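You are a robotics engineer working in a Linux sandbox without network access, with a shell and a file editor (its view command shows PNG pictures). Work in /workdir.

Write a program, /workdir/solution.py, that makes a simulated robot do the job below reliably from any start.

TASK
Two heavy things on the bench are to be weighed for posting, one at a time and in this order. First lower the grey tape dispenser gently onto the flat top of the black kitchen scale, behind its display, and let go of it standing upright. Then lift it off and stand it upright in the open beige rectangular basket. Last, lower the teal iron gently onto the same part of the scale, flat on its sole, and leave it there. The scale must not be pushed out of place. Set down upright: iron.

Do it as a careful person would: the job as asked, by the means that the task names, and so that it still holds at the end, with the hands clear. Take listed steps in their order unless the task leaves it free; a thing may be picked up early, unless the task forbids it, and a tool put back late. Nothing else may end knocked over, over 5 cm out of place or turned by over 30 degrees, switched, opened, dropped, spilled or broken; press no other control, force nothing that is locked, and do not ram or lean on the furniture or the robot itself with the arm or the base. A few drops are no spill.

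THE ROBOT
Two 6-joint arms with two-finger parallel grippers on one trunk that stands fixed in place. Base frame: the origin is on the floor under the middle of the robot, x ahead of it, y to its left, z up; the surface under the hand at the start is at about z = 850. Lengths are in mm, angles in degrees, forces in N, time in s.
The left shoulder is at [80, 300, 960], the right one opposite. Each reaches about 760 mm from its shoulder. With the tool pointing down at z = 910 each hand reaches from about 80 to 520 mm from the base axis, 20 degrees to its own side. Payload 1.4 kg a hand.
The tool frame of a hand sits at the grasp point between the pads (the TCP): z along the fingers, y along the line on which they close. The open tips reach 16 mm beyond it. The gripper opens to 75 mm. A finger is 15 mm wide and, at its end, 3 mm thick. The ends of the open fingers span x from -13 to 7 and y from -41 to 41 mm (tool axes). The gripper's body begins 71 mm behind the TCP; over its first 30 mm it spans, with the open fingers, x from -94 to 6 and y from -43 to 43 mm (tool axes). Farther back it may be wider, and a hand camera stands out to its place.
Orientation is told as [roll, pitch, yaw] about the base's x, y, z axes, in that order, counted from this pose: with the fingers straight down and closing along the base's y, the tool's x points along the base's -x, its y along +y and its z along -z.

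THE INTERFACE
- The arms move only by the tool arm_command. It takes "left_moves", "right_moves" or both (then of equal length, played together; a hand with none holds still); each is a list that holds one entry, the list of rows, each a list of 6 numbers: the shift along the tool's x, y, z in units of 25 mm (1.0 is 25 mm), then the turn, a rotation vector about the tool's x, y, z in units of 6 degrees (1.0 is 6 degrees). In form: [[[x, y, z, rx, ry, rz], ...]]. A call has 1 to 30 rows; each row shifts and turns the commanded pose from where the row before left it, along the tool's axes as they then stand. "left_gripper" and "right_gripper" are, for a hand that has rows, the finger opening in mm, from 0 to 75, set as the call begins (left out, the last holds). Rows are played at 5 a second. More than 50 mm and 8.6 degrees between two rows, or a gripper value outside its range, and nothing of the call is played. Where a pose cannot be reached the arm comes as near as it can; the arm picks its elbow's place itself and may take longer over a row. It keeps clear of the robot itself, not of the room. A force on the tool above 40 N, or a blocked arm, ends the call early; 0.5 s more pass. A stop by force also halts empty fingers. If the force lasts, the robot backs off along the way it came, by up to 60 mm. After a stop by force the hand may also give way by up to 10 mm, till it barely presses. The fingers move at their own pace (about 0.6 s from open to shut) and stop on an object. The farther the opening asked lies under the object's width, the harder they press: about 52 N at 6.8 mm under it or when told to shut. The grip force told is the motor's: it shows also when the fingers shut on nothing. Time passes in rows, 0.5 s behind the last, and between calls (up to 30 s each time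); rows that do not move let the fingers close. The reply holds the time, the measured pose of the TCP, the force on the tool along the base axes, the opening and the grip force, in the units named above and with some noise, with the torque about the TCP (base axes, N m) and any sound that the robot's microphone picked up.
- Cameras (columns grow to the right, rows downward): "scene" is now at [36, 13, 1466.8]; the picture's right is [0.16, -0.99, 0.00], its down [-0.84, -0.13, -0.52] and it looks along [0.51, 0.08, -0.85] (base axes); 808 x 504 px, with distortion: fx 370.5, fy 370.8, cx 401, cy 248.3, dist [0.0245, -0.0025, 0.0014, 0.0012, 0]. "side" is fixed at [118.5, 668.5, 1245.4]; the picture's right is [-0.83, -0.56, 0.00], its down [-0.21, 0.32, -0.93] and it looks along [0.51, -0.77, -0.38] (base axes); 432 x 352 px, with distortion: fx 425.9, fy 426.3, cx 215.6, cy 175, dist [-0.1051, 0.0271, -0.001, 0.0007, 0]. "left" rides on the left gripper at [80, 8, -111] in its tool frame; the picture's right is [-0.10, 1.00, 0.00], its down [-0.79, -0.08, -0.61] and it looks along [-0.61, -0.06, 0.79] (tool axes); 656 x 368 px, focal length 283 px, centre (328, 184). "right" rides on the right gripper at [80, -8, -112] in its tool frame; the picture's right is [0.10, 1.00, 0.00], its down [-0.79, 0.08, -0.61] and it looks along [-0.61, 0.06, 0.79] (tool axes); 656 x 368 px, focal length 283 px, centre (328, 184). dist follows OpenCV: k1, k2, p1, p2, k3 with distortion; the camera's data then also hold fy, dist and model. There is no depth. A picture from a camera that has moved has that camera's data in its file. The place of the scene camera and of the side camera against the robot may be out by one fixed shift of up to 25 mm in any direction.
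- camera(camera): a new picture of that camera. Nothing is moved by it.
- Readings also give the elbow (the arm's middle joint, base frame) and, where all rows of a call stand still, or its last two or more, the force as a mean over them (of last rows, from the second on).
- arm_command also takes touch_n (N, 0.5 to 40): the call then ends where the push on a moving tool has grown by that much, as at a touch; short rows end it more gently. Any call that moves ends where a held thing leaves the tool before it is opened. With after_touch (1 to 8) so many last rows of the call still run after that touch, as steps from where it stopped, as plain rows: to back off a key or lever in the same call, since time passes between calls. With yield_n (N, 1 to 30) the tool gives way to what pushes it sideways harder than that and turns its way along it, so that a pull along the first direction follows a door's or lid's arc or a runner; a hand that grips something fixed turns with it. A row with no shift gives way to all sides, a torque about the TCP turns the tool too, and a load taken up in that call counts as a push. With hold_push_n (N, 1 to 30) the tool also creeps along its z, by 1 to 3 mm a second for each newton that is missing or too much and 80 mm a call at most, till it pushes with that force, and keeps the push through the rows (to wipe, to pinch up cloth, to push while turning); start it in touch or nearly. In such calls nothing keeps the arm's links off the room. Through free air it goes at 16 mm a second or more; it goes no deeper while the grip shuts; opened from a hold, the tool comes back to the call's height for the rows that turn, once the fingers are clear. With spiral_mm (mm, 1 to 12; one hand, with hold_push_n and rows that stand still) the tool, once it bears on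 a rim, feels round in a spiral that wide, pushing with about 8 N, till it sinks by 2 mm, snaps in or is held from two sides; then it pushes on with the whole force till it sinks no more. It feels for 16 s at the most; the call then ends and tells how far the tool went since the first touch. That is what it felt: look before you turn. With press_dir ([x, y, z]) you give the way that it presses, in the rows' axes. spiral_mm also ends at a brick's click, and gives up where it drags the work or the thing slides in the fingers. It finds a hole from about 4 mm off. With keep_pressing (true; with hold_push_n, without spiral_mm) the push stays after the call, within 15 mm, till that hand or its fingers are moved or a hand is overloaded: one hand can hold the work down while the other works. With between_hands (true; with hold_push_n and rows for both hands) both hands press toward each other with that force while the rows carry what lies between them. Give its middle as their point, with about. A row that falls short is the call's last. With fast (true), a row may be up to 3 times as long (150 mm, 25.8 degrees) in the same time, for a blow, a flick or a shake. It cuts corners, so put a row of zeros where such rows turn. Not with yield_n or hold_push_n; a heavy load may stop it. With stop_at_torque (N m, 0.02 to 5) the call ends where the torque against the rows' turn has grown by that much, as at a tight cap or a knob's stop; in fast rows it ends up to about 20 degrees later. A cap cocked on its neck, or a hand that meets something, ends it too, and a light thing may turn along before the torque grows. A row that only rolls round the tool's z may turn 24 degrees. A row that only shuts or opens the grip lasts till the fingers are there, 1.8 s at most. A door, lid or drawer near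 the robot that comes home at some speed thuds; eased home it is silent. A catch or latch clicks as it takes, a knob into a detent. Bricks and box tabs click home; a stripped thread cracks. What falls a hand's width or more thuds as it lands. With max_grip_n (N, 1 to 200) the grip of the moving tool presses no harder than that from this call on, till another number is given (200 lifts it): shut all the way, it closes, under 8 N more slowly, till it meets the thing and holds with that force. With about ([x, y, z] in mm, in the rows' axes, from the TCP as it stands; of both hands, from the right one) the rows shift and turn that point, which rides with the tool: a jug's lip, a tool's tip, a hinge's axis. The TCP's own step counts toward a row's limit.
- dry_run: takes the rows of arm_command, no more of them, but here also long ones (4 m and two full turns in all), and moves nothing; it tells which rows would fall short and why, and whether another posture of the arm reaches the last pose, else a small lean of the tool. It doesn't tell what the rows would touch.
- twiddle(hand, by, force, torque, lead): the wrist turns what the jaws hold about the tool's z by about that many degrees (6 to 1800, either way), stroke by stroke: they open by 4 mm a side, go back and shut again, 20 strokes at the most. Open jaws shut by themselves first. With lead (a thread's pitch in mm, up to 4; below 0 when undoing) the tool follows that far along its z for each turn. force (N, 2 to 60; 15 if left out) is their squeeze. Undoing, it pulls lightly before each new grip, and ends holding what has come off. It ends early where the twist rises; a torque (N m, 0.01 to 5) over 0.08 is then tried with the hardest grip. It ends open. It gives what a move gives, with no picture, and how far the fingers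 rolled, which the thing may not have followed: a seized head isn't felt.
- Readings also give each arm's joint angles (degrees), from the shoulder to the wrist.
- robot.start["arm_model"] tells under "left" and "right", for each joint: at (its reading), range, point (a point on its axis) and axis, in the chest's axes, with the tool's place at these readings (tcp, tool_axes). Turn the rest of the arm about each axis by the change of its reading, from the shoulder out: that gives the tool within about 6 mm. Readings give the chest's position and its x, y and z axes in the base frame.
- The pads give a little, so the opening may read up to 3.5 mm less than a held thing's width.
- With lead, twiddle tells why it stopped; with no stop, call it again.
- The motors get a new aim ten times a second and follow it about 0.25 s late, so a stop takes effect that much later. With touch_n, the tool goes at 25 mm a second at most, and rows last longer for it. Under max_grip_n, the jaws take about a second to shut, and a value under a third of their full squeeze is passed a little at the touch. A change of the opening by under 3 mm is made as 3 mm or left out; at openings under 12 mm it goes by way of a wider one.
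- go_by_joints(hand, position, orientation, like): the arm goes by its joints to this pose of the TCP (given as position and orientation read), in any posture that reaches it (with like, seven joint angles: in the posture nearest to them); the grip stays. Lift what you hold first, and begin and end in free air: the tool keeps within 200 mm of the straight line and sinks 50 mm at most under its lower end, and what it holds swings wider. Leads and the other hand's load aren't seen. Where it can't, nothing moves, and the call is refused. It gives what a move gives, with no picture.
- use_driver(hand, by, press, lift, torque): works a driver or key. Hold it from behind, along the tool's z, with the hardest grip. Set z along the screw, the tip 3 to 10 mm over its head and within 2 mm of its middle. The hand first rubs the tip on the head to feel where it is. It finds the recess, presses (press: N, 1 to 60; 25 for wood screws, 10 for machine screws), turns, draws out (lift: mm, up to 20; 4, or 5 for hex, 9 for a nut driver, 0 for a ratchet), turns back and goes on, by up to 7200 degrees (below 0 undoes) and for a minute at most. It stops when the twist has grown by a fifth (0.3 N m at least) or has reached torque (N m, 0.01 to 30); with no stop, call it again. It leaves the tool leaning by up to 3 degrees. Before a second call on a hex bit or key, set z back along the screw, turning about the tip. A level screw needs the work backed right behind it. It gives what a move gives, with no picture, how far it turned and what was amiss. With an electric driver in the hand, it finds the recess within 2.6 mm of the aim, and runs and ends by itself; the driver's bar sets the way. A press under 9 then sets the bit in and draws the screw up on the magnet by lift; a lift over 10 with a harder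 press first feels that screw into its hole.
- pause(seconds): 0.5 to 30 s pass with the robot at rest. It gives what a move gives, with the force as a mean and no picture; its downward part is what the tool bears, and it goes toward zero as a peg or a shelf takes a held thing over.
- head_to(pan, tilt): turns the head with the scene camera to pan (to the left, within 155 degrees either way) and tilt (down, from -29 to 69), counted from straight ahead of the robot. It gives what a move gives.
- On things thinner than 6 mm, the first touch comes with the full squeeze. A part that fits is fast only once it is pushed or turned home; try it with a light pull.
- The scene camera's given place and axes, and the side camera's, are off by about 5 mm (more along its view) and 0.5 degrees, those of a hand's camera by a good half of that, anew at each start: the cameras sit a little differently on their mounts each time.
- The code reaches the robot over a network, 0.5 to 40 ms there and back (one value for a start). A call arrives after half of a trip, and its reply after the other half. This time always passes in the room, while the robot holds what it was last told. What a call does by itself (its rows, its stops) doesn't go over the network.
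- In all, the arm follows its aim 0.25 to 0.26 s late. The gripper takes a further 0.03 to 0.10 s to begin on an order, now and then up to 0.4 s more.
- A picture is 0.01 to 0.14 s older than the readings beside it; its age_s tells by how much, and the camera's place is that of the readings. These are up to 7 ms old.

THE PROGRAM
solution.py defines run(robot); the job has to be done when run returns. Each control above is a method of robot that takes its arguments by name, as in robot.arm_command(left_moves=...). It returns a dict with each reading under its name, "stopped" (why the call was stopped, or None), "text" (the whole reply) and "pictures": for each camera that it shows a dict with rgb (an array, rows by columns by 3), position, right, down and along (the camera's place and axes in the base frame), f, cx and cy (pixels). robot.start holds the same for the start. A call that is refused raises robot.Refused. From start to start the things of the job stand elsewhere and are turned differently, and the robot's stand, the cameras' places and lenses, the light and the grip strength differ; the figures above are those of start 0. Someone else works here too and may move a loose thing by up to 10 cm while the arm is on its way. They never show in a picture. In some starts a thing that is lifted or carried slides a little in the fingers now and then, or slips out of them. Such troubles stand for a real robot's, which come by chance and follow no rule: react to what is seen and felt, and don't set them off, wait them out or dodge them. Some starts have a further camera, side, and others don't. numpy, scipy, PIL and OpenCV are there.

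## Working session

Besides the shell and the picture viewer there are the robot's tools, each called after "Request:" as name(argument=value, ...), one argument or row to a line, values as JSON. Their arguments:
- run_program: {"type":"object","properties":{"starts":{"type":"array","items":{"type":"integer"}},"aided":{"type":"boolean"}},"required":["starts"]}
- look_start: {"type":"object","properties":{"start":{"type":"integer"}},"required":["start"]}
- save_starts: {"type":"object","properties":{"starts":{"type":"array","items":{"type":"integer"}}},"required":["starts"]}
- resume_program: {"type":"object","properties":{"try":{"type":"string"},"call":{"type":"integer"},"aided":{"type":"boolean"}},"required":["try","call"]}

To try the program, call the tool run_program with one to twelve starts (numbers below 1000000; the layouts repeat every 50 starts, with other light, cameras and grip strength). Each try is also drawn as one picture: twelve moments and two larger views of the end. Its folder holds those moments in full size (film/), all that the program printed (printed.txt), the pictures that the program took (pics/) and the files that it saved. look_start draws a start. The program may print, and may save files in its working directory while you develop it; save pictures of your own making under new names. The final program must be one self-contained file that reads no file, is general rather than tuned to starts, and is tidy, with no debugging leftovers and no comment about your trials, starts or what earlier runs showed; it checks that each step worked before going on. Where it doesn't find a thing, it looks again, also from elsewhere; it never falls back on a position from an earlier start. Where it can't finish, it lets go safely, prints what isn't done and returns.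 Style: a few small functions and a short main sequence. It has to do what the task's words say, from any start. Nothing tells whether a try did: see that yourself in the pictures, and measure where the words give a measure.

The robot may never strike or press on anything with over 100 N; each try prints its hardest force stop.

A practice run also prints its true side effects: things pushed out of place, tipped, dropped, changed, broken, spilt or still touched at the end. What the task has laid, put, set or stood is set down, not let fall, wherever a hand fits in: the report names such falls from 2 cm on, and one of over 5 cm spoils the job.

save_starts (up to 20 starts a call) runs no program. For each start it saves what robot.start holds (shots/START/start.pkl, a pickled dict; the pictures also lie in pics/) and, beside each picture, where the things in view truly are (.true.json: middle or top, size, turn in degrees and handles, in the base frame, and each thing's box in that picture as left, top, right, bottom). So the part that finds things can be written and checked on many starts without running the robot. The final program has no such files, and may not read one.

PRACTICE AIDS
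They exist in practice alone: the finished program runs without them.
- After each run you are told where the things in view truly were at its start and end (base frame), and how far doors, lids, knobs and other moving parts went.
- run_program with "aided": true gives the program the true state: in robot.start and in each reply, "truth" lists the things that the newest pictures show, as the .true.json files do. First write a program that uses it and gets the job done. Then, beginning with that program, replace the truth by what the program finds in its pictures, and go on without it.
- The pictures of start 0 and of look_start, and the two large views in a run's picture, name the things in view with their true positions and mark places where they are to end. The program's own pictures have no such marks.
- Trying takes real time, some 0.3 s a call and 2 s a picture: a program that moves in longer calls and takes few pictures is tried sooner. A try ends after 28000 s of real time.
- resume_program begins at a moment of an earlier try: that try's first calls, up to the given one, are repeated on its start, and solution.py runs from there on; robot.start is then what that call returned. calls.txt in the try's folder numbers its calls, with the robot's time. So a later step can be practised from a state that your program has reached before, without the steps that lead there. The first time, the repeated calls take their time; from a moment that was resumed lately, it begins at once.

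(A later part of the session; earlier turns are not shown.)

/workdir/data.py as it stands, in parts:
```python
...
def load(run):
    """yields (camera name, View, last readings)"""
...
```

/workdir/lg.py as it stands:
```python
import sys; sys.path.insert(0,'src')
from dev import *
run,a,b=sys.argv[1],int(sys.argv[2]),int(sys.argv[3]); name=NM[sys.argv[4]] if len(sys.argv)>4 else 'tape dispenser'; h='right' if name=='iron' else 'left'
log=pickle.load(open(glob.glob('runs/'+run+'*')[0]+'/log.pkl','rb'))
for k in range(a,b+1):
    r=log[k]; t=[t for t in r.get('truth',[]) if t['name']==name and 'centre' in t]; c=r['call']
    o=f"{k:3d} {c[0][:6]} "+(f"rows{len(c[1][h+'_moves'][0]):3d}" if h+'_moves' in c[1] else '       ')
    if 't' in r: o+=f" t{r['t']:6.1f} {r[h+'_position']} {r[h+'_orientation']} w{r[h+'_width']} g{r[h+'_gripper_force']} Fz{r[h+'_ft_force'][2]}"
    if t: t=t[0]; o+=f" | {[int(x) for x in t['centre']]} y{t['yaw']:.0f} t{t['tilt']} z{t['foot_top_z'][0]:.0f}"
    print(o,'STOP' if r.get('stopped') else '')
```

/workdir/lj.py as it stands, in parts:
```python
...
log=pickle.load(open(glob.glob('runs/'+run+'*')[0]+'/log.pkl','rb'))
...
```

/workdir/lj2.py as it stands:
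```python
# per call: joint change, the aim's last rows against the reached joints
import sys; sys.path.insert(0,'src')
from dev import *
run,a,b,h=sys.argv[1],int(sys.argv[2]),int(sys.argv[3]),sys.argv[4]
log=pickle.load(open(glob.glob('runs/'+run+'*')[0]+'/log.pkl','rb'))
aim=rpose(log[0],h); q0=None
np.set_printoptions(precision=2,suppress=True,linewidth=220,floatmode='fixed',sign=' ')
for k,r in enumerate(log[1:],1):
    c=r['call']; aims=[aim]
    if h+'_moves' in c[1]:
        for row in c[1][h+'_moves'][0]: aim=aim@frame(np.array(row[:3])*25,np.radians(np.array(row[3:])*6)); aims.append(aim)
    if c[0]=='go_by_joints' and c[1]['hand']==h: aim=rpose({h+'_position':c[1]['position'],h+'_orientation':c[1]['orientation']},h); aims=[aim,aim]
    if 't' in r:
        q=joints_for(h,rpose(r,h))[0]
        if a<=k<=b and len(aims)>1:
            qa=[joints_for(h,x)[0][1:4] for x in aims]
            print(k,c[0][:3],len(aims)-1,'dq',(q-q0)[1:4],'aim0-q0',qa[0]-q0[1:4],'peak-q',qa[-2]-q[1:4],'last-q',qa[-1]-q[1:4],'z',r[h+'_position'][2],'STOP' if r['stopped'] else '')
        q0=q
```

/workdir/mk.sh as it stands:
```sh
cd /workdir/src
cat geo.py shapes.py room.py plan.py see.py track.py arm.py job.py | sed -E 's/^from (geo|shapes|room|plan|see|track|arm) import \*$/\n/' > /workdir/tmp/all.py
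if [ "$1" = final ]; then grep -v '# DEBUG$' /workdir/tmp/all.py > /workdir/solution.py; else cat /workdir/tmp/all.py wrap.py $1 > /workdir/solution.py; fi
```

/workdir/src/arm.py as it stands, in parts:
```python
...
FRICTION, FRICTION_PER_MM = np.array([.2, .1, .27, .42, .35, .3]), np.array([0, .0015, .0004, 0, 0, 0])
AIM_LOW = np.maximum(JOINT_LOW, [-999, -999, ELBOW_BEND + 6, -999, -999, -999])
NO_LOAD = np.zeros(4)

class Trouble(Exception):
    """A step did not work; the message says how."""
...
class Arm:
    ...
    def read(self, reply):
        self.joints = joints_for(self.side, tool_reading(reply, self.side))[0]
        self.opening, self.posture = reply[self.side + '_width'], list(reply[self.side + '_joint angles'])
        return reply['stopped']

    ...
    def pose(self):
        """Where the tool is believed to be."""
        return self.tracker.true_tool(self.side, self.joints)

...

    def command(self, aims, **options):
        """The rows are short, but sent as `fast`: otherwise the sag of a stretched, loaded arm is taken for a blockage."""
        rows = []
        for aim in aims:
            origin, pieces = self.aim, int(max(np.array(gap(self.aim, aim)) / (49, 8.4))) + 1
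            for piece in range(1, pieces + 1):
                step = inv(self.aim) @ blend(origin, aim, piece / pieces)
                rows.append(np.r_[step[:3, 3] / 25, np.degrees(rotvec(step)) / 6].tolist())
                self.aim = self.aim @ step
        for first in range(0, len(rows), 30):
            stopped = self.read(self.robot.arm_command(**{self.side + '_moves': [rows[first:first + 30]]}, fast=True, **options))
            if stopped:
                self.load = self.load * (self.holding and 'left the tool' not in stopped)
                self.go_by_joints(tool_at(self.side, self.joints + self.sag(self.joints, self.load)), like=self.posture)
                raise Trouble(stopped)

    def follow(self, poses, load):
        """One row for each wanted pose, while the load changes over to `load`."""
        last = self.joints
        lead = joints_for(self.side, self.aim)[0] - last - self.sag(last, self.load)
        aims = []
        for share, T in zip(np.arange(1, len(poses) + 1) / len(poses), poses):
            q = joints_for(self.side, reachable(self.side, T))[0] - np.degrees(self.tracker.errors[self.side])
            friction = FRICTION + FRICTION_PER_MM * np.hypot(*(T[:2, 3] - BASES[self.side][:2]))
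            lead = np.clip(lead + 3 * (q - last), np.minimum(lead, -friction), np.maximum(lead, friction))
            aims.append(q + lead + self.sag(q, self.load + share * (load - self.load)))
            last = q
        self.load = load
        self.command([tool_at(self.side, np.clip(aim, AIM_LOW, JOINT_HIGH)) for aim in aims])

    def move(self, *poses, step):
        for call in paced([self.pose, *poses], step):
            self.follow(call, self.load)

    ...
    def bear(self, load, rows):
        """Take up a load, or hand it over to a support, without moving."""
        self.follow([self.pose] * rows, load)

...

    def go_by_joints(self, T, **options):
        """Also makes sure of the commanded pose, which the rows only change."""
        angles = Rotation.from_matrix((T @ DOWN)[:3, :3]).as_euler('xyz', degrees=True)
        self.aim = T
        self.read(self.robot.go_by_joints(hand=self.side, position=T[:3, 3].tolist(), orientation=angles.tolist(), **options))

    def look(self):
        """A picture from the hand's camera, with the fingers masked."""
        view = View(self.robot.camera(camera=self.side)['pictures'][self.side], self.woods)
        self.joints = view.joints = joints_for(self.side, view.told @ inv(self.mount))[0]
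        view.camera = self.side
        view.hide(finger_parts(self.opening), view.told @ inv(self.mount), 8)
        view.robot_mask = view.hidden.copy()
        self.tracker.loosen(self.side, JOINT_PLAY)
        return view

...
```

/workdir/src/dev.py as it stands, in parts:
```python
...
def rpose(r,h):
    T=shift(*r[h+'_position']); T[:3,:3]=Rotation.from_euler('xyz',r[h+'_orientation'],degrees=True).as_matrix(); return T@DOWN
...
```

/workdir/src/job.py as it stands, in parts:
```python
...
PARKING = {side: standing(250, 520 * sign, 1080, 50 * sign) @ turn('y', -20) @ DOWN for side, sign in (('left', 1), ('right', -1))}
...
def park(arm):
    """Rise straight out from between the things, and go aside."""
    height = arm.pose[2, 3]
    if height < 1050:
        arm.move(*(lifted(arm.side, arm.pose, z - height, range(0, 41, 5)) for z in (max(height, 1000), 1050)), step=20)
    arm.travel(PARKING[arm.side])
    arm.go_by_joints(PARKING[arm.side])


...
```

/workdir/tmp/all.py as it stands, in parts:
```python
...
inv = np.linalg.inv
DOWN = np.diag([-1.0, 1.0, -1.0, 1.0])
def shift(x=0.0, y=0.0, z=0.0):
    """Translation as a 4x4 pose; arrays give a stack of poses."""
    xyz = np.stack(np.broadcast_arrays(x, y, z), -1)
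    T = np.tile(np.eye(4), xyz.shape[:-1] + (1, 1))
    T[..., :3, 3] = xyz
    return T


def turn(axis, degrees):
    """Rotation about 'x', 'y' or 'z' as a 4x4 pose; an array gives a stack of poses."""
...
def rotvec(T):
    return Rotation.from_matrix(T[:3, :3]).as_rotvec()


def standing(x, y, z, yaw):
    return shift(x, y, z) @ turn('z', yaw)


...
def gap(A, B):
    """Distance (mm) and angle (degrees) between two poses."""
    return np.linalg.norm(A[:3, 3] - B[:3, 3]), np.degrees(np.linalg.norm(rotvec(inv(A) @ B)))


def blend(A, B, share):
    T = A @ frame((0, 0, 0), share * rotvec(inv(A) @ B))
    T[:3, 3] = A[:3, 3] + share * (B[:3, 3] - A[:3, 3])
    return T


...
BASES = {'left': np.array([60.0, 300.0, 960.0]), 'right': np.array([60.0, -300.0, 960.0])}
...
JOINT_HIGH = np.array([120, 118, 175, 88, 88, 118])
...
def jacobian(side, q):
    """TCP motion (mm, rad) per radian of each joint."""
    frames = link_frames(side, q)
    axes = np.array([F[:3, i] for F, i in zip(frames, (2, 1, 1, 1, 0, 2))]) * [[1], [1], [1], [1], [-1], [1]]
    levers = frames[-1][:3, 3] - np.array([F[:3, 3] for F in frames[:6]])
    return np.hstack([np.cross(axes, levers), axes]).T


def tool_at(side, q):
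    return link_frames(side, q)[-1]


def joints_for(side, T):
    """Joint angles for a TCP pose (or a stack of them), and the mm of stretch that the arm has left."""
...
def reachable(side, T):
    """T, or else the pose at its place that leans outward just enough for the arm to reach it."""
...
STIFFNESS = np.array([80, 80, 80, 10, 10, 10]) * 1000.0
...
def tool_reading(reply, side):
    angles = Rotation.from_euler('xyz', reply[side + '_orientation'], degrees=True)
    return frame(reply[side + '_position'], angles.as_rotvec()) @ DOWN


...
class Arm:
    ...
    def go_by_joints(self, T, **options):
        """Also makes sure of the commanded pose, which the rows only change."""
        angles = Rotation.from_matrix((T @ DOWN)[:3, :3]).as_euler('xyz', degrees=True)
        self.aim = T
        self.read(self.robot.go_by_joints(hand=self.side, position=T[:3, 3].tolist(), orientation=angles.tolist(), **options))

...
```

```bash
cd /workdir; python lj.py 029_start1 44 51 left | cut -c1-190; python lj.py 029_start1 78 79 left| cut -c1-190;  python lg.py 029_start1 45 51; python lj.py 027_start12 170 177 right| cut -c1-190
```

```text
44 0 q [48.91 -0.57 81.98 79.19  0.33 -1.22] aim-q [ 0.23 -0.08 -0.16 -0.36 -0.03  0.41] aim [  250.00   520.00  1080.00] lag [ 2.60  0.60] 
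46 21 q [ 22.97   2.96  81.91  77.31 -19.35  41.77] aim-q [-0.35  0.18  0.29 -0.41 -0.18  0.19] aim [  362.00   396.00  1064.00] lag [ 3.30  0.60] 
47 21 q [ -5.48  22.68  81.90  74.96 -39.92  87.50] aim-q [-0.14  0.53 -0.42  0.14 -0.54  0.61] aim [ 426.00  189.00  969.00] lag [ 2.90  0.80] 
48 cam q [ -5.43  22.44  82.25  74.91 -40.02  87.51]
49 11 q [-12.48  32.81  78.25  75.23 -40.10  98.65] aim-q [-0.15  0.61 -0.19  0.03 -0.14  0.59] aim [ 430.00  141.00  918.00] lag [ 3.50  0.60] 
50 cam q [-12.39  32.60  78.46  75.34 -40.18  98.76]
51 14 q [-18.16  32.95  88.88  59.58 -40.18  91.48] aim-q [-0.19  0.80  0.34 -0.07 -0.64 -0.16] aim [ 412.00  104.00  868.00] lag [ 7.30  1.30] 
78 cam q [-38.10   4.93 121.64 -10.19 -19.65   9.82]
79 14 q [-43.79  34.37  67.60  37.84 -10.42  12.54] aim-q [-0.14  1.06 -1.34  1.11  0.01  0.25] aim [437.00 -92.00 972.00] lag [ 3.60  0.90] 
 45 camera         | [414, 100, 886] y72 t0 z850 
 46 arm_co rows 21 t 121.1 [360.4, 397.5, 1066.2] [-2.0, -26.0, -21.4] w74.8 g0.1 Fz0.3 | [414, 100, 886] y72 t0 z850 
 47 arm_co rows 21 t 125.8 [425.2, 191.6, 970.2] [-1.5, -39.9, -92.6] w74.8 g0.0 Fz-1.9 | [414, 100, 886] y72 t0 z850 
 48 camera         | [414, 100, 886] y72 t0 z850 
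 49 arm_co rows 11 t 129.5 [429.4, 142.6, 921.3] [-0.9, -40.5, -108.5] w74.8 g0.1 Fz-0.6 | [414, 100, 886] y72 t0 z850 
 50 camera         | [414, 100, 886] y72 t0 z850 
 51 arm_co rows 14 t 133.9 [416.0, 105.7, 873.9] [-0.6, -40.2, -108.9] w74.8 g0.0 Fz2.3 | [414, 100, 886] y72 t0 z850 
170 5 q [ 20.92  45.83  75.72 -10.25   7.47  -4.88] aim-q [-0.10 -2.02 -1.65 -8.05  0.43  0.05] aim [ 685.00  -42.00 1006.00] lag [ 69.60  11.70] 
171 8 q [20.80 45.73 74.79 -7.26  7.34 -4.68] aim-q [ 0.00  0.00  0.00  0.00  0.00  0.00] aim [664.00 -52.00 937.00] lag [ 0.00  0.00] ('was', array([ 685.00,  -42.00, 1006.00]), array([ 684
172 0 q [20.91 45.49 74.80 -7.67  7.25 -4.75] aim-q [-0.11 -2.68 -2.10 -7.86  0.39  0.00] aim [ 684.00  -43.00 1018.00] lag [ 79.60  12.70] 
173 cam q [20.88 45.52 74.80 -7.70  7.35 -4.72]
174 9 q [20.79 45.84 75.53 -9.24  7.23 -4.55] aim-q [ 0.00  0.00  0.00  0.00  0.00  0.00] aim [666.00 -51.00 937.00] lag [ 0.00  0.00] ('was', array([ 684.00,  -43.00, 1018.00]), array([ 684
175 0 q [20.84 45.64 75.52 -9.65  7.19 -4.62] aim-q [-0.06 -2.72 -2.10 -7.98  0.33  0.01] aim [ 685.00  -43.00 1019.00] lag [ 80.70  12.80] 
176 9 q [ 20.78  45.95  76.08 -11.03   7.02  -4.36] aim-q [ 0.00  0.00  0.00  0.00  0.00  0.00] aim [668.00 -51.00 938.00] lag [ 0.00  0.00] ('was', array([ 685.00,  -43.00, 1019.00]), array
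177 0 q [ 20.85  45.70  75.98 -11.50   7.07  -4.42] aim-q [-0.07 -2.69 -2.01 -8.05  0.21 -0.02] aim [ 687.00  -43.00 1021.00] lag [ 80.10  12.70] 
```

```bash
cd /workdir; sed -i "s#glob.glob('runs/'+run+'\*')\[0\]#sorted(glob.glob('runs/'+run+'*'))[0]#" lj.py lj2.py lg.py; python lg.py 029_start1 77 82; cat > src/x10.py <<'E'

def _run(robot):
    h='left'; W=6.1
    r=robot.pause(seconds=.5)
    def gbj(q):
        T=tool_at(h,q); angles = Rotation.from_matrix((T @ DOWN)[:3, :3]).as_euler('xyz', degrees=True)
        return robot.go_by_joints(hand=h, position=T[:3, 3].tolist(), orientation=angles.tolist(), like=list(r[h+'_joint angles']))
    def sag(q): return np.degrees(jacobian(h,q).T@np.r_[0,0,W,0,0,0]/STIFFNESS)
    m0=tool_reading(r,h); out=[]
    def trial(label,qs,**o):
        for q in qs: x=gbj(q)
        x=robot.pause(seconds=.5); m=tool_reading(x,h); qm=joints_for(h,m)[0]; A=tool_at(h,qs[-1]); J=jacobian(h,qm); C=J@np.diag(1/STIFFNESS)@J.T
        y=robot.robot.arm_command(**{h+'_moves':[[[0]*6]]},**o)
        print(label,'lag',np.round(gap(A,m),1),'sag',np.linalg.norm(C[:3,2]*W).round(),'dq',(qs[-1]-qm)[1:4],'F',x[h+'_ft_force'],'w',x[h+'_width'],'dt',round(y['t']-x['t'],1),'STOP' if y['stopped'] else '')
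        out.append((label,A,m,x,y['stopped']))
        if y['stopped']: gbj(qs[-1])
    fr=np.array([0,1,.5,.4,0,0])
    q0=joints_for(h,m0)[0]
    for D in (560,620,660,690,715):
        q=joints_for(h,standing(60+D*np.cos(-.5),300+D*np.sin(-.5),1060,-28)@turn('y',-75)@DOWN)[0]
        a=q+sag(q)
        trial(f'{D} below',[a+2*fr,a-fr])
        trial(f'{D} mid  ',[a+2*fr,a-fr,a])
        trial(f'{D} above',[a-3*fr,a+fr])
        trial(f'{D} belowF',[a+2*fr,a-fr],fast=True)
    pickle.dump(out,open('x.pkl','wb'))
E
sh mk.sh x10.py
```

```text
 77 arm_co rows  3 t 184.5 [508.7, -26.7, 934.1] [-0.8, -65.8, -56.3] w18.7 g50.1 Fz0.1 | [525, -51, 904] y124 t0 z868 
 78 camera         | [525, -51, 904] y124 t0 z868 
 79 arm_co rows  4 t 186.6 [509.5, -27.3, 936.6] [-0.7, -66.3, -56.3] w18.7 g50.8 Fz-7.3 | [525, -51, 904] y123 t0 z868 
 80 arm_co rows  9 t 188.9 [509.1, -26.9, 960.9] [-0.7, -64.8, -56.4] w18.7 g49.9 Fz-8.7 | [524, -50, 927] y123 t2 z889 
 81 camera         | [524, -50, 927] y123 t2 z889 
 82 arm_co rows 24 t 195.5 [735.4, 102.4, 941.5] [-0.1, -64.9, -15.2] w18.7 g50.3 Fz-3.8 | [764, 94, 908] y165 t1 z870 STOP
```

Request:
resume_program(
  try="029_start1",
  call=81,
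)

```text
start 1: the program ran to its end; ended at 281 s after 102 calls; force stops 0; side effects: tape is still touched; picture: runs/030_start1/film.png
truly, at the start (base frame, mm): tape dispenser middle [400.0, 183.0, 886.0], turned -159.0 degrees; kitchen scale pan top [528.0, -50.0, 868.0], turned -90.0 degrees; scrap basket top [794.0, 89.0, 856.0], turned 15.0 degrees; iron middle [475.0, -314.0, 926.0], turned 153.0 degrees; felt square middle [492.0, 388.0, 851.0], its own corners [[400.0, 498.0, 851.0], [381.0, 302.0, 851.0], [578.0, 282.0, 852.0], [598.0, 478.0, 851.0]], 100% lying open; iron heat dial middle [462.0, -307.0, 929.0], turned to 0.0 degrees (shut 0.0, open 270.0); kitchen scale tare button middle [424.0, -105.0, 869.0], slid to -0.0 (shut 0.0, open 2.0); foil board middle [220.0, -700.0, 852.0], turned -180.0 degrees; kitchen scale middle [510.0, -50.0, 859.0], turned -90.0 degrees; linen square middle [765.0, 386.0, 851.0], its own corners [[656.0, 483.0, 852.0], [665.0, 288.0, 851.0], [862.0, 296.0, 853.0], [853.0, 490.0, 853.0]], 100% lying open; tailors chalk drawer middle [586.0, -3.0, 688.0], slid to 0.0 (shut 0.0, open 382.0); drum carder crank middle [596.0, 670.0, 996.0], turned to 0.0 degrees (shut 0.0, open 360.0); scrap basket middle [794.0, 89.0, 885.0], turned 15.0 degrees
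truly, at the end (base frame, mm): tape dispenser middle [715.0, -60.0, 1013.0], turned 152.0 degrees; kitchen scale pan top [528.0, -50.0, 868.0], turned -90.0 degrees; iron middle [475.0, -314.0, 926.0], turned 153.0 degrees; scrap basket middle [794.0, 89.0, 885.0], turned 15.0 degrees; kitchen scale middle [510.0, -50.0, 859.0], turned -90.0 degrees; foil board middle [220.0, -700.0, 852.0], turned -180.0 degrees; embossing mill crank middle [100.0, -783.0, 1001.0], turned to 0.0 degrees (shut 0.0, open 1080.0); kitchen scale tare button middle [424.0, -105.0, 869.0], slid to -0.0 (shut 0.0, open 2.0); iron heat dial middle [462.0, -307.0, 929.0], turned to 0.0 degrees (shut 0.0, open 270.0); tailors chalk drawer middle [586.0, -3.0, 688.0], slid to 0.0 (shut 0.0, open 382.0); embossing mill bed middle [200.0, -900.0, 885.0], slid to 0.0 (shut 0.0, open 200.0); embossing mill pattern roll middle [100.0, -900.0, 916.0], turned to 0.0 degrees (shut 0.0, open 360.0)
truly, parts that move: iron heat dial turns from 0 (shut) to 270 (open) degrees: 0 at the start, 0 to 0 on the way, 0 at the end; kitchen scale tare button slides from 0 (shut) to 2 (open) mm: -0 at the start, -0 to -0 on the way, -0 at the end; tailors chalk drawer slides from 0 (shut) to 382 (open) mm: 0 at the start, 0 to 0 on the way, 0 at the end; drum carder crank turns from 0 (shut) to 360 (open) degrees: 0 at the start, 0 to 0 on the way, 0 at the end; embossing mill bed slides from 0 (shut) to 200 (open) mm: 0 at the start, 0 to 0 on the way, 0 at the end; big beads drawer slides from 0 (shut) to 382 (open) mm: 0 at the start, 0 to 0 on the way, 0 at the end; embossing mill pattern roll turns from 0 (shut) to 360 (open) degrees: 0 at the start, 0 to 0 on the way, 0 at the end; embossing mill crank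 turns from 0 (shut) to 1080 (open) degrees: 0 at the start, 0 to 0 on the way, 0 at the end
```

```bash
cd /workdir; cut -c1-150 runs/030*/out.txt
```

```text
560 below lag [93.  15.3] sag 70.0 dq [-3.4 -2.8 -9.1] F [0.8, -0.2, -8.9] w 18.7 dt 1.3 STOP
560 mid   lag [83.4 14.1] sag 69.0 dq [-2.7 -2.6 -8.8] F [-1.5, 1.6, -7.4] w 18.7 dt 1.3 STOP
560 above lag [66.  11.9] sag 69.0 dq [-1.8 -1.8 -8.4] F [-0.4, -0.2, -3.6] w 18.7 dt 0.8 
560 belowF lag [97.7 16. ] sag 69.0 dq [-3.7 -2.9 -9.4] F [0.4, -0.1, -9.4] w 18.7 dt 1.2 STOP
620 below lag [104.7  16.1] sag 74.0 dq [-4.  -3.1 -9. ] F [1.4, -1.3, -7.7] w 18.7 dt 1.3 STOP
620 mid   lag [92.1 14.8] sag 74.0 dq [-3.5 -2.2 -9.1] F [0.7, -0.4, -7.4] w 18.7 dt 1.3 STOP
620 above lag [70.8 12.3] sag 74.0 dq [-1.9 -1.9 -8.5] F [-2.2, 0.4, -5.1] w 18.7 dt 0.8 
620 belowF lag [108.2  16.6] sag 74.0 dq [-4.2 -3.2 -9.2] F [-0.1, -1.1, -8.9] w 18.7 dt 1.2 STOP
660 below lag [112.   16.3] sag 78.0 dq [-4.4 -3.4 -8.5] F [0.7, -0.6, -10.3] w 18.7 dt 1.2 STOP
660 mid   lag [93.7 14.5] sag 78.0 dq [-3.5 -2.3 -8.7] F [6.0, -4.2, -4.0] w 18.7 dt 1.2 STOP
660 above lag [68.5 11.9] sag 78.0 dq [-1.9 -1.5 -8.5] F [-0.3, -0.2, -3.6] w 18.7 dt 0.7 
660 belowF lag [113.6  17. ] sag 78.0 dq [-4.6 -2.8 -9.6] F [1.4, -0.9, -8.3] w 18.7 dt 1.3 STOP
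690 below lag [108.5  16.1] sag 81.0 dq [-4.4 -2.3 -9.4] F [0.6, -0.4, -7.9] w 18.7 dt 1.3 STOP
690 mid   lag [98.5 14.9] sag 80.0 dq [-3.6 -2.5 -8.8] F [0.8, -0.8, -6.8] w 18.7 dt 1.2 STOP
690 above lag [77.  12.7] sag 80.0 dq [-2.1 -2.3 -8.4] F [0.8, -0.5, -5.7] w 18.7 dt 0.7 
690 belowF lag [115.2  16.7] sag 81.0 dq [-4.7 -2.7 -9.3] F [7.6, -4.8, -6.0] w 18.7 dt 1.2 STOP
715 below lag [114.1  16.3] sag 82.0 dq [-1.5 -9.  -5.8] F [5.7, -2.7, -7.3] w 18.7 dt 1.2 STOP
715 mid   lag [99.5 14.6] sag 82.0 dq [-0.4 -9.4 -4.8] F [4.9, -3.1, -5.8] w 18.7 dt 1.3 STOP
715 above lag [92.  14.5] sag 81.0 dq [-0.4 -7.7 -6.5] F [-4.0, 2.0, -6.5] w 18.7 dt 1.2 STOP
715 belowF lag [117.5  16.8] sag 82.0 dq [-2.1 -8.2 -6.5] F [5.2, -2.7, -7.0] w 18.7 dt 1.3 STOP
END 280.9
```

```bash
cd /workdir; cat > src/x10.py <<'E'

def _run(robot):
    r=robot.pause(seconds=.5)
    h='left' if r['left_width']<70 else 'right'; W=6.1 if h=='left' else 12.6
    def gbj(q):
        T=tool_at(h,q); angles = Rotation.from_matrix((T @ DOWN)[:3, :3]).as_euler('xyz', degrees=True)
        return robot.go_by_joints(hand=h, position=T[:3, 3].tolist(), orientation=angles.tolist(), like=list(r[h+'_joint angles']))
    def sag(q): return np.degrees(jacobian(h,q).T@np.r_[0,0,W,0,0,0]/STIFFNESS)
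    m0=tool_reading(r,h); q0=joints_for(h,m0)[0]
    def trial(label,qs,rows=None):
        for q in qs: x=gbj(q)
        x=robot.pause(seconds=.5); m=tool_reading(x,h); qm=joints_for(h,m)[0]; A=tool_at(h,qs[-1]); J=jacobian(h,qm); C=J@np.diag(1/STIFFNESS)@J.T
        R=[[0]*6]; aim=A
        if rows:
            R=[]
            for d in rows:
                step=inv(aim)@shift(z=d)@aim; R.append(np.r_[step[:3,3]/25,0,0,0].tolist()); aim=aim@step
        y=robot.robot.arm_command(**{h+'_moves':[R]})
        print(label,'lag',np.round(gap(A,m),1),'sag',np.linalg.norm(C[:3,2]*W).round(),'z',round(m[2,3]-m0[2,3],1),'dq',(qs[-1]-qm)[1:4],'Fz',x[h+'_ft_force'][2],'w',x[h+'_width'],'STOP' if y['stopped'] else ('after',np.round(gap(aim,tool_reading(y,h))[0],1).item()))
        if y['stopped']: gbj(qs[-1])
        return y['stopped']
    stops=0
    for s in np.arange(.6,1.5,.07):
        stops+=bool(trial(f'rest {s:.2f}',[q0+s*sag(q0)]))
        if stops==2: break
    fr=np.array([0,1,.5,.4,0,0])
    T=shift(z=110)@m0; q=joints_for(h,T)[0]; gbj(q+sag(q))
    if h=='left':
        q=joints_for(h,standing(60+660*np.cos(-.5),300+660*np.sin(-.5),1060,-28)@turn('y',-75)@DOWN)[0]
    a=q+sag(q)
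    for s in (-1,-.5,0,.3,.6,1): trial(f'air {s}',[a-3*fr,a-s*fr] if s<0 else [a+2*fr,a-s*fr])
    for rows in ([1]*5,[3]*5,[8]*3,[3]*5+[0],[3]*5+[0,0],[3]*5+[0]*5): trial(f'mov {rows}',[a+2*fr,a-fr],rows)
E
sh mk.sh x10.py
```

```text
(no output)
```

Request:
resume_program(
  try="029_start1",
  call=78,
)

```text
start 1: the program ran to its end; ended at 275 s after 97 calls; force stops 0; side effects: tape is still touched; picture: runs/031_start1/film.png
truly, at the start (base frame, mm): tape dispenser middle [400.0, 183.0, 886.0], turned -159.0 degrees; kitchen scale pan top [528.0, -50.0, 868.0], turned -90.0 degrees; scrap basket top [794.0, 89.0, 856.0], turned 15.0 degrees; iron middle [475.0, -314.0, 926.0], turned 153.0 degrees; felt square middle [492.0, 388.0, 851.0], its own corners [[400.0, 498.0, 851.0], [381.0, 302.0, 851.0], [578.0, 282.0, 852.0], [598.0, 478.0, 851.0]], 100% lying open; iron heat dial middle [462.0, -307.0, 929.0], turned to 0.0 degrees (shut 0.0, open 270.0); kitchen scale tare button middle [424.0, -105.0, 869.0], slid to -0.0 (shut 0.0, open 2.0); foil board middle [220.0, -700.0, 852.0], turned -180.0 degrees; kitchen scale middle [510.0, -50.0, 859.0], turned -90.0 degrees; linen square middle [765.0, 386.0, 851.0], its own corners [[656.0, 483.0, 852.0], [665.0, 288.0, 851.0], [862.0, 296.0, 853.0], [853.0, 490.0, 853.0]], 100% lying open; tailors chalk drawer middle [586.0, -3.0, 688.0], slid to 0.0 (shut 0.0, open 382.0); drum carder crank middle [596.0, 670.0, 996.0], turned to 0.0 degrees (shut 0.0, open 360.0); scrap basket middle [794.0, 89.0, 885.0], turned 15.0 degrees
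truly, at the end (base frame, mm): tape dispenser middle [668.0, -35.0, 1023.0], turned 151.0 degrees; kitchen scale pan top [528.0, -50.0, 868.0], turned -90.0 degrees; iron middle [475.0, -314.0, 926.0], turned 153.0 degrees; kitchen scale middle [510.0, -50.0, 859.0], turned -90.0 degrees; scrap basket middle [794.0, 89.0, 885.0], turned 15.0 degrees; kitchen scale tare button middle [424.0, -105.0, 869.0], slid to -0.0 (shut 0.0, open 2.0); foil board middle [220.0, -700.0, 852.0], turned -180.0 degrees; embossing mill crank middle [100.0, -783.0, 1001.0], turned to 0.0 degrees (shut 0.0, open 1080.0); iron heat dial middle [462.0, -307.0, 929.0], turned to 0.0 degrees (shut 0.0, open 270.0); tailors chalk drawer middle [586.0, -3.0, 688.0], slid to 0.0 (shut 0.0, open 382.0); embossing mill bed middle [200.0, -900.0, 885.0], slid to 0.0 (shut 0.0, open 200.0); embossing mill pattern roll middle [100.0, -900.0, 916.0], turned to 0.0 degrees (shut 0.0, open 360.0)
truly, parts that move: iron heat dial turns from 0 (shut) to 270 (open) degrees: 0 at the start, 0 to 0 on the way, 0 at the end; kitchen scale tare button slides from 0 (shut) to 2 (open) mm: -0 at the start, -0 to -0 on the way, -0 at the end; tailors chalk drawer slides from 0 (shut) to 382 (open) mm: 0 at the start, 0 to 0 on the way, 0 at the end; drum carder crank turns from 0 (shut) to 360 (open) degrees: 0 at the start, 0 to 0 on the way, 0 at the end; embossing mill bed slides from 0 (shut) to 200 (open) mm: 0 at the start, 0 to 0 on the way, 0 at the end; big beads drawer slides from 0 (shut) to 382 (open) mm: 0 at the start, 0 to 0 on the way, 0 at the end; embossing mill pattern roll turns from 0 (shut) to 360 (open) degrees: 0 at the start, 0 to 0 on the way, 0 at the end; embossing mill crank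 turns from 0 (shut) to 1080 (open) degrees: 0 at the start, 0 to 0 on the way, 0 at the end
```

Request:
resume_program(
  try="029_start12",
  call=112,
)

```text
start 12: the program ran to its end; ended at 344 s after 81 calls; force stops 0; side effects: iron is still touched; picture: runs/032_start12/film.png
truly, at the start (base frame, mm): tape dispenser middle [446.0, 57.0, 886.0], turned -32.0 degrees; kitchen scale pan top [478.0, -150.0, 868.0], turned -90.0 degrees; scrap basket top [712.0, -31.0, 856.0], turned -62.0 degrees; iron middle [613.0, -395.0, 926.0], turned 92.0 degrees; felt square middle [442.0, 288.0, 851.0], its own corners [[350.0, 398.0, 851.0], [331.0, 202.0, 851.0], [528.0, 182.0, 852.0], [548.0, 378.0, 851.0]], 100% lying open; kitchen scale tare button middle [374.0, -205.0, 869.0], slid to -0.0 (shut 0.0, open 2.0); kitchen scale middle [460.0, -150.0, 859.0], turned -90.0 degrees; tailors chalk drawer middle [536.0, -103.0, 688.0], slid to 0.0 (shut 0.0, open 382.0); linen square middle [715.0, 286.0, 851.0], its own corners [[606.0, 383.0, 852.0], [615.0, 188.0, 851.0], [812.0, 196.0, 853.0], [803.0, 390.0, 853.0]], 100% lying open; drum carder crank middle [546.0, 570.0, 996.0], turned to 0.0 degrees (shut 0.0, open 360.0); drum carder drum middle [650.0, 570.0, 960.0], turned to 0.0 degrees (shut 0.0, open 360.0); scrap basket middle [712.0, -31.0, 885.0], turned -62.0 degrees; big beads drawer middle [536.0, -103.0, 510.0], slid to 0.0 (shut 0.0, open 382.0)
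truly, at the end (base frame, mm): tape dispenser middle [690.0, -28.0, 892.0], turned 136.0 degrees; kitchen scale pan top [478.0, -150.0, 868.0], turned -90.0 degrees; iron middle [596.0, -399.0, 1023.0], turned 90.0 degrees; iron heat dial middle [596.0, -384.0, 1025.0], turned to 0.0 degrees (shut 0.0, open 270.0); drum carder crank middle [546.0, 570.0, 996.0], turned to 0.0 degrees (shut 0.0, open 360.0); kitchen scale middle [460.0, -150.0, 859.0], turned -90.0 degrees; kitchen scale tare button middle [374.0, -205.0, 869.0], slid to -0.0 (shut 0.0, open 2.0); felt square middle [442.0, 288.0, 851.0], its own corners [[350.0, 398.0, 851.0], [331.0, 202.0, 851.0], [528.0, 182.0, 852.0], [548.0, 378.0, 851.0]], 100% lying open; wool feed board middle [470.0, 770.0, 862.0], turned -90.0 degrees; scrap basket middle [711.0, -29.0, 885.0], turned -62.0 degrees; drum carder drum middle [650.0, 570.0, 960.0], turned to 0.0 degrees (shut 0.0, open 360.0)
truly, parts that move: kitchen scale tare button slides from 0 (shut) to 2 (open) mm: -0 at the start, -0 to -0 on the way, -0 at the end; tailors chalk drawer slides from 0 (shut) to 382 (open) mm: 0 at the start, 0 to 0 on the way, 0 at the end; drum carder crank turns from 0 (shut) to 360 (open) degrees: 0 at the start, 0 to 0 on the way, 0 at the end; drum carder drum turns from 0 (shut) to 360 (open) degrees: 0 at the start, 0 to 0 on the way, 0 at the end; big beads drawer slides from 0 (shut) to 382 (open) mm: 0 at the start, 0 to 0 on the way, 0 at the end; drum carder licker turns from 0 (shut) to 360 (open) degrees: -0 at the start, -0 to -0 on the way, -0 at the end; iron heat dial turns from 0 (shut) to 270 (open) degrees: -0 at the start, -0 to -0 on the way, 0 at the end
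```

```bash
cd /workdir; cut -c1-150 runs/031*/out.txt runs/032*/out.txt
```

```text
rest 0.60 lag [35.5  6.1] sag 61.0 z 0.9 dq [-1.4 -1.  -3.7] Fz -2.7 w 18.7 ('after', 35.5)
rest 0.67 lag [39.5  6.9] sag 61.0 z 1.1 dq [-1.6 -1.1 -4.2] Fz -2.9 w 18.7 ('after', 39.5)
rest 0.74 lag [43.6  7.6] sag 61.0 z 1.3 dq [-1.7 -1.2 -4.7] Fz -3.3 w 18.7 ('after', 43.6)
rest 0.81 lag [47.7  8.3] sag 61.0 z 1.5 dq [-1.8 -1.4 -5. ] Fz -4.0 w 18.7 ('after', 47.7)
rest 0.88 lag [51.9  9. ] sag 61.0 z 1.6 dq [-2.  -1.5 -5.4] Fz -3.5 w 18.7 ('after', 51.9)
rest 0.95 lag [55.8  9.8] sag 61.0 z 2.0 dq [-2.1 -1.6 -6. ] Fz -4.2 w 18.7 ('after', 55.8)
rest 1.02 lag [59.9 10.5] sag 61.0 z 2.2 dq [-2.3 -1.7 -6.5] Fz -4.5 w 18.7 ('after', 59.9)
rest 1.09 lag [64.1 11.1] sag 61.0 z 2.3 dq [-2.4 -1.8 -6.8] Fz -4.8 w 18.7 ('after', 64.1)
rest 1.16 lag [68.1 11.9] sag 61.0 z 2.6 dq [-2.6 -1.9 -7.3] Fz -5.6 w 18.7 ('after', 68.1)
rest 1.23 lag [72.1 12.6] sag 61.0 z 2.9 dq [-2.7 -2.  -7.7] Fz -6.6 w 18.7 ('after', 72.1)
rest 1.30 lag [73.8 12.7] sag 61.0 z 5.2 dq [-2.9 -2.1 -7.6] Fz -6.6 w 18.7 ('after', 73.7)
rest 1.37 lag [76.2 13. ] sag 62.0 z 6.9 dq [-3.  -2.2 -7.7] Fz -7.8 w 18.7 ('after', 76.2)
rest 1.44 lag [79.  13.3] sag 62.0 z 8.3 dq [-3.1 -2.4 -7.7] Fz -7.2 w 18.7 ('after', 78.9)
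air -1 lag [78.1 12.7] sag 78.0 z 111.3 dq [-2.3 -2.3 -8. ] Fz -5.8 w 18.7 ('after', 78.1)
air -0.5 lag [67.3 11.8] sag 79.0 z 130.8 dq [-1.6 -1.8 -8.5] Fz -3.3 w 18.7 ('after', 67.4)
air 0 lag [104.9  15.8] sag 77.0 z 101.3 dq [-3.9 -3.  -8.8] Fz -8.6 w 18.7 STOP
air 0.3 lag [109.4  16.3] sag 77.0 z 101.8 dq [-4.5 -2.6 -9.2] Fz -9.4 w 18.7 STOP
air 0.6 lag [112.5  16.6] sag 78.0 z 103.8 dq [-4.6 -2.8 -9.2] Fz -8.4 w 18.7 STOP
air 1 lag [113.9  16.7] sag 78.0 z 109.3 dq [-4.5 -3.3 -8.9] Fz -8.7 w 18.7 STOP
mov [1, 1, 1, 1, 1] lag [115.9  17.2] sag 78.0 z 107.3 dq [-4.6 -3.1 -9.4] Fz -9.0 w 18.7 ('after', 106.6)
mov [3, 3, 3, 3, 3] lag [113.2  16.9] sag 78.0 z 110.0 dq [-4.5 -2.9 -9.5] Fz -9.2 w 18.7 STOP
mov [8, 8, 8] lag [113.3  16.9] sag 78.0 z 109.9 dq [-4.7 -2.7 -9.5] Fz -8.5 w 18.7 STOP
mov [3, 3, 3, 3, 3, 0] lag [115.4  17.3] sag 77.0 z 107.8 dq [-4.5 -3.  -9.7] Fz -7.8 w 18.7 ('after', 100.6)
mov [3, 3, 3, 3, 3, 0, 0] lag [113.1  16.8] sag 78.0 z 110.1 dq [-4.7 -2.7 -9.4] Fz -7.7 w 18.7 STOP
mov [3, 3, 3, 3, 3, 0, 0, 0, 0, 0] lag [112.2  16.9] sag 78.0 z 111.0 dq [-4.4 -2.9 -9.6] Fz -9.9 w 18.7 STOP
END 274.9
rest 0.60 lag [56.6  9.7] sag 97.0 z 2.0 dq [-2.8 -1.9 -4.7] Fz -6.1 w 27.7 ('after', 56.6)
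rest 0.67 lag [63.2 10.7] sag 97.0 z 2.4 dq [-2.9 -2.4 -5. ] Fz -5.2 w 27.7 ('after', 63.2)
rest 0.74 lag [69.8 11.9] sag 97.0 z 2.8 dq [-3.4 -2.4 -5.8] Fz -8.5 w 27.7 ('after', 69.7)
rest 0.81 lag [76.4 13. ] sag 97.0 z 3.1 dq [-3.7 -2.6 -6.3] Fz -8.4 w 27.7 ('after', 76.4)
rest 0.88 lag [83.  14.1] sag 97.0 z 3.5 dq [-4.  -2.9 -6.8] Fz -9.3 w 27.7 ('after', 83.0)
rest 0.95 lag [89.6 15.2] sag 97.0 z 3.8 dq [-4.2 -3.3 -7.2] Fz -11.1 w 27.7 ('after', 89.6)
rest 1.02 lag [93.6 15.4] sag 99.0 z 6.2 dq [-4.6 -3.4 -6.9] Fz -9.2 w 27.7 STOP
rest 1.09 lag [100.6  16.7] sag 99.0 z 6.2 dq [-5.  -3.4 -7.6] Fz -12.4 w 27.7 STOP
air -1 lag [72.5 13.5] sag 86.0 z 99.8 dq [  0.1 -10.1  -3. ] Fz -11.1 w 27.7 ('after', 72.5)
air -0.5 lag [77.9 14.3] sag 86.0 z 100.8 dq [ -0.5 -10.   -3.4] Fz -11.0 w 27.7 ('after', 77.9)
air 0 lag [93.6 15.7] sag 87.0 z 91.2 dq [ -1.8 -11.   -2.4] Fz -7.1 w 27.7 ('after', 93.6)
air 0.3 lag [86.5 15.3] sag 87.0 z 102.4 dq [-2.1 -8.6 -4.1] Fz -8.6 w 27.7 STOP
air 0.6 lag [98.  16.2] sag 88.0 z 94.7 dq [ -2.  -11.4  -2.3] Fz -9.3 w 27.7 STOP
air 1 lag [102.3  17.3] sag 86.0 z 95.7 dq [-5.1 -5.6 -6.1] Fz -10.7 w 27.7 STOP
mov [1, 1, 1, 1, 1] lag [88.2 15.1] sag 89.0 z 110.0 dq [ -1.2 -10.8  -2.5] Fz -9.7 w 27.7 ('after', 100.0)
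mov [3, 3, 3, 3, 3] lag [97.5 16.2] sag 88.0 z 100.5 dq [-3.3 -8.5 -3.8] Fz -8.4 w 27.7 ('after', 113.5)
mov [8, 8, 8] lag [102.4  17.2] sag 86.0 z 95.7 dq [-5.7 -4.5 -6.5] Fz -9.6 w 27.7 STOP
mov [3, 3, 3, 3, 3, 0] lag [95.8 16.7] sag 86.0 z 102.2 dq [-4.1 -6.2 -6. ] Fz -8.9 w 27.7 STOP
mov [3, 3, 3, 3, 3, 0, 0] lag [80.7 14.5] sag 89.0 z 117.7 dq [  0.6 -12.5  -2. ] Fz -15.2 w 27.7 ('after', 93.4)
mov [3, 3, 3, 3, 3, 0, 0, 0, 0, 0] lag [96. 16.] sag 89.0 z 102.1 dq [ -1.8 -11.1  -2.5] Fz -7.7 w 27.7 ('after', 108.2)
END 343.5
```

```bash
cd /workdir; python lj.py 029_start1 44 50 left | cut -c1-250; python - <<'E'
import sys; sys.path.insert(0,'src')
from dev import *
out=[]
for run in sorted(glob.glob('runs/0*')):
    try: log=pickle.load(open(run+'/log.pkl','rb'))
    except Exception: continue
    aim={}; t0=None
    for k,r in enumerate(log):
        c=r.get('call')
        if c and c[0]=='go_by_joints' and t0 is not None and 'position' in c[1]:
            h=c[1]['hand']; T=rpose({h+'_position':c[1]['position'],h+'_orientation':c[1]['orientation']},h)
            if h in aim:
                dq=joints_for(h,T)[0]-joints_for(h,aim[h])[0]; out.append((round(np.abs(dq).max(),1),int(np.abs(dq).argmax()),round(gap(T,aim[h])[0]),round(r['t']-t0,1)))
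            aim[h]=T
        elif c and c[0]=='arm_command': aim={}
        if 't' in r: t0=r['t']
out=sorted(set(out)); print([tuple(float(v) for v in o) for o in out[::max(1,len(out)//30)]+out[-8:]])
E
```

```text
44 6 q [-29.47  28.11 102.94 -13.83 -25.03  11.50] aim-q [-0.08 -0.46 -0.06 -0.30  0.04  0.24] aim [511.00 -27.00 940.00] lag [ 5.70  0.90] 
45 3 q [-29.51  28.10 102.92 -14.01 -25.05  11.73] aim-q [-0.04 -0.45 -0.04 -0.11  0.07  0.02] aim [511.00 -27.00 940.00] lag [ 4.80  0.60] 
46 cam q [-29.52  27.86 103.41 -14.29 -24.96  11.68]
47 4 q [-29.41  28.07 102.98 -14.06 -24.98  11.64] aim-q [ 0.00  0.00  0.00  0.00  0.00  0.00] aim [511.00 -25.00 935.00] lag [ 0.00  0.00] ('was', array([511.00, -27.00, 940.00]), array([ 528.00,  -40.00, 1005.00]), array([ 68.10,  12.00]))
48 0 q [-29.51  27.91 102.95 -14.35 -24.82  11.61] aim-q [ 0.11 -2.30 -1.90 -7.30 -1.42  0.02] aim [ 528.00  -39.00 1000.00] lag [ 65.40  11.60] 
49 cam q [-29.53  27.80 103.29 -14.63 -24.82  11.57]
50 4 q [-29.44  27.94 102.94 -14.35 -24.90  11.60] aim-q [ 0.03 -2.34 -1.89 -7.30 -1.34  0.03] aim [ 528.00  -39.00 1000.00] lag [ 65.60  11.60] 
[(0.0, 0.0, 0.0, 2.0), (0.0, 0.0, 0.0, 2.3), (0.0, 0.0, 0.0, 2.8), (0.0, 0.0, 0.0, 3.8), (0.5, 3.0, 4.0, 1.5), (0.6, 3.0, 7.0, 1.5), (1.0, 1.0, 16.0, 1.5), (1.0, 1.0, 17.0, 0.8), (1.0, 1.0, 18.0, 0.7), (1.5, 1.0, 18.0, 0.7), (2.0, 1.0, 24.0, 0.7), (2.0, 1.0, 35.0, 0.7), (2.3, 1.0, 40.0, 0.8), (2.6, 1.0, 45.0, 0.8), (3.0, 1.0, 27.0, 1.6), (3.0, 1.0, 47.0, 0.8), (3.0, 1.0, 50.0, 0.8), (3.0, 1.0, 52.0, 0.8), (3.0, 1.0, 52.0, 2.5), (3.0, 1.0, 54.0, 0.8), (3.4, 1.0, 31.0, 0.8), (3.9, 1.0, 35.0, 0.8), (4.0, 1.0, 63.0, 0.8), (4.0, 1.0, 70.0, 0.8), (4.0, 1.0, 72.0, 0.8), (4.5, 1.0, 40.0, 1.7), (4.5, 1.0, 40.0, 2.4), (4.5, 1.0, 54.0, 0.8), (5.2, 1.0, 48.0, 0.8),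 (6.0, 1.0, 54.0, 1.5), (14.6, 2.0, 65.0, 0.9), (17.2, 2.0, 77.0, 0.9), (26.6, 4.0, 148.0, 1.0), (38.0, 2.0, 86.0, 1.1), (6.0, 1.0, 73.0, 0.8), (14.6, 2.0, 65.0, 0.9), (15.2, 2.0, 61.0, 0.9), (17.2, 2.0, 77.0, 0.9), (26.0, 3.0, 86.0, 1.7), (26.6, 4.0, 148.0, 1.0), (30.4, 2.0, 61.0, 1.1), (38.0, 2.0, 86.0, 1.1)]
```

```bash
cd /workdir; cp -r src old/src_ctx7a; python - <<'E'
s=open('src/arm.py').read()
a=s.index("    def command(self, aims"); b=s.index("    def move(self, *poses")
s=s[:a]+'''    def check(self, reply):
        """Take in the reply to a move. After a stop, hold the arm where it is."""
        stopped = self.read(reply)
        if self.load.any() and not self.holding:
            stopped = 'the held thing left the tool'
        if stopped:
            self.load = self.load * ('left the tool' not in stopped)
            self.read(self.aim_at(tool_at(self.side, self.joints + self.sag(self.joints, self.load))))
            raise Trouble(stopped)

    def aim_at(self, T):
        """Command the pose T outright; rows only change the commanded pose."""
        angles = Rotation.from_matrix((T @ DOWN)[:3, :3]).as_euler('xyz', degrees=True)
        self.aim = T
        return self.robot.go_by_joints(hand=self.side, position=T[:3, 3].tolist(), orientation=angles.tolist(), like=self.posture)

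    def play(self, aims, **options):
        """Go through the aims by rows."""
        rows = []
        for aim in aims:
            origin, pieces = self.aim, int(max(np.array(gap(self.aim, aim)) / (49, 8.4))) + 1
            for piece in range(1, pieces + 1):
                step = inv(self.aim) @ blend(origin, aim, piece / pieces)
                rows.append(np.r_[step[:3, 3] / 25, np.degrees(rotvec(step)) / 6].tolist())
                self.aim = self.aim @ step
        for first in range(0, len(rows), 30):
            self.check(self.robot.arm_command(**{self.side + '_moves': [rows[first:first + 30]]}, **options))

    def stride(self, aims, step):
        """Go through the aims by the joints, about `step` mm at a time."""
        for aim in aims:
            if aim is aims[-1] or max(np.array(gap(self.aim, aim)) / (step, 1 + step / 7)) > .7:
                self.check(self.aim_at(aim))

    def follow(self, poses, load, step):
        """Go through the wanted poses, while the load changes over to `load`.

        Rows that end with the arm far behind its aim count as blocked, so a load that sags that much goes in short strides."""
        last = self.joints
        lead = joints_for(self.side, self.aim)[0] - last - self.sag(last, self.load)
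        aims = []
        for share, T in zip(np.arange(1, len(poses) + 1) / len(poses), poses):
            q = joints_for(self.side, reachable(self.side, T))[0] - np.degrees(self.tracker.errors[self.side])
            friction = FRICTION + FRICTION_PER_MM * np.hypot(*(T[:2, 3] - BASES[self.side][:2]))
            lead = np.clip(lead + 3 * (q - last), np.minimum(lead, -friction), np.maximum(lead, friction))
            aims.append(tool_at(self.side, np.clip(q + lead + self.sag(q, self.load + share * (load - self.load)), AIM_LOW, JOINT_HIGH)))
            last = q
        self.load = load
        if load.any() and gap(aims[-1], tool_at(self.side, last))[0] > MOST_LAG:
            self.stride(aims, step)
        else:
            self.play(aims)

'''+s[b:]
s=s.replace("self.follow(call, self.load)","self.follow(call, self.load, step)")
s=s.replace("self.follow([self.pose] * rows, load)","self.follow([self.pose] * rows, load, 20)")
s=s.replace("self.command(","self.play(")
a=s.index("    def go_by_joints(self, T"); b=s.index("    def look(self)")
s=s[:a]+s[b:]
s=s.replace("NO_LOAD = np.zeros(4)","NO_LOAD, MOST_LAG = np.zeros(4), 58")
open('src/arm.py','w').write(s)
s=open('src/job.py').read()
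s=s.replace("arm.go_by_joints(PARKING[arm.side])","arm.check(arm.aim_at(PARKING[arm.side]))")
open('src/job.py','w').write(s)
E
grep -n "go_by_joints\|command(" src/arm.py src/job.py; sh mk.sh
```

```text
src/arm.py:73:        return self.robot.go_by_joints(hand=self.side, position=T[:3, 3].tolist(), orientation=angles.tolist(), like=self.posture)
src/arm.py:85:            self.check(self.robot.arm_command(**{self.side + '_moves': [rows[first:first + 30]]}, **options))
```

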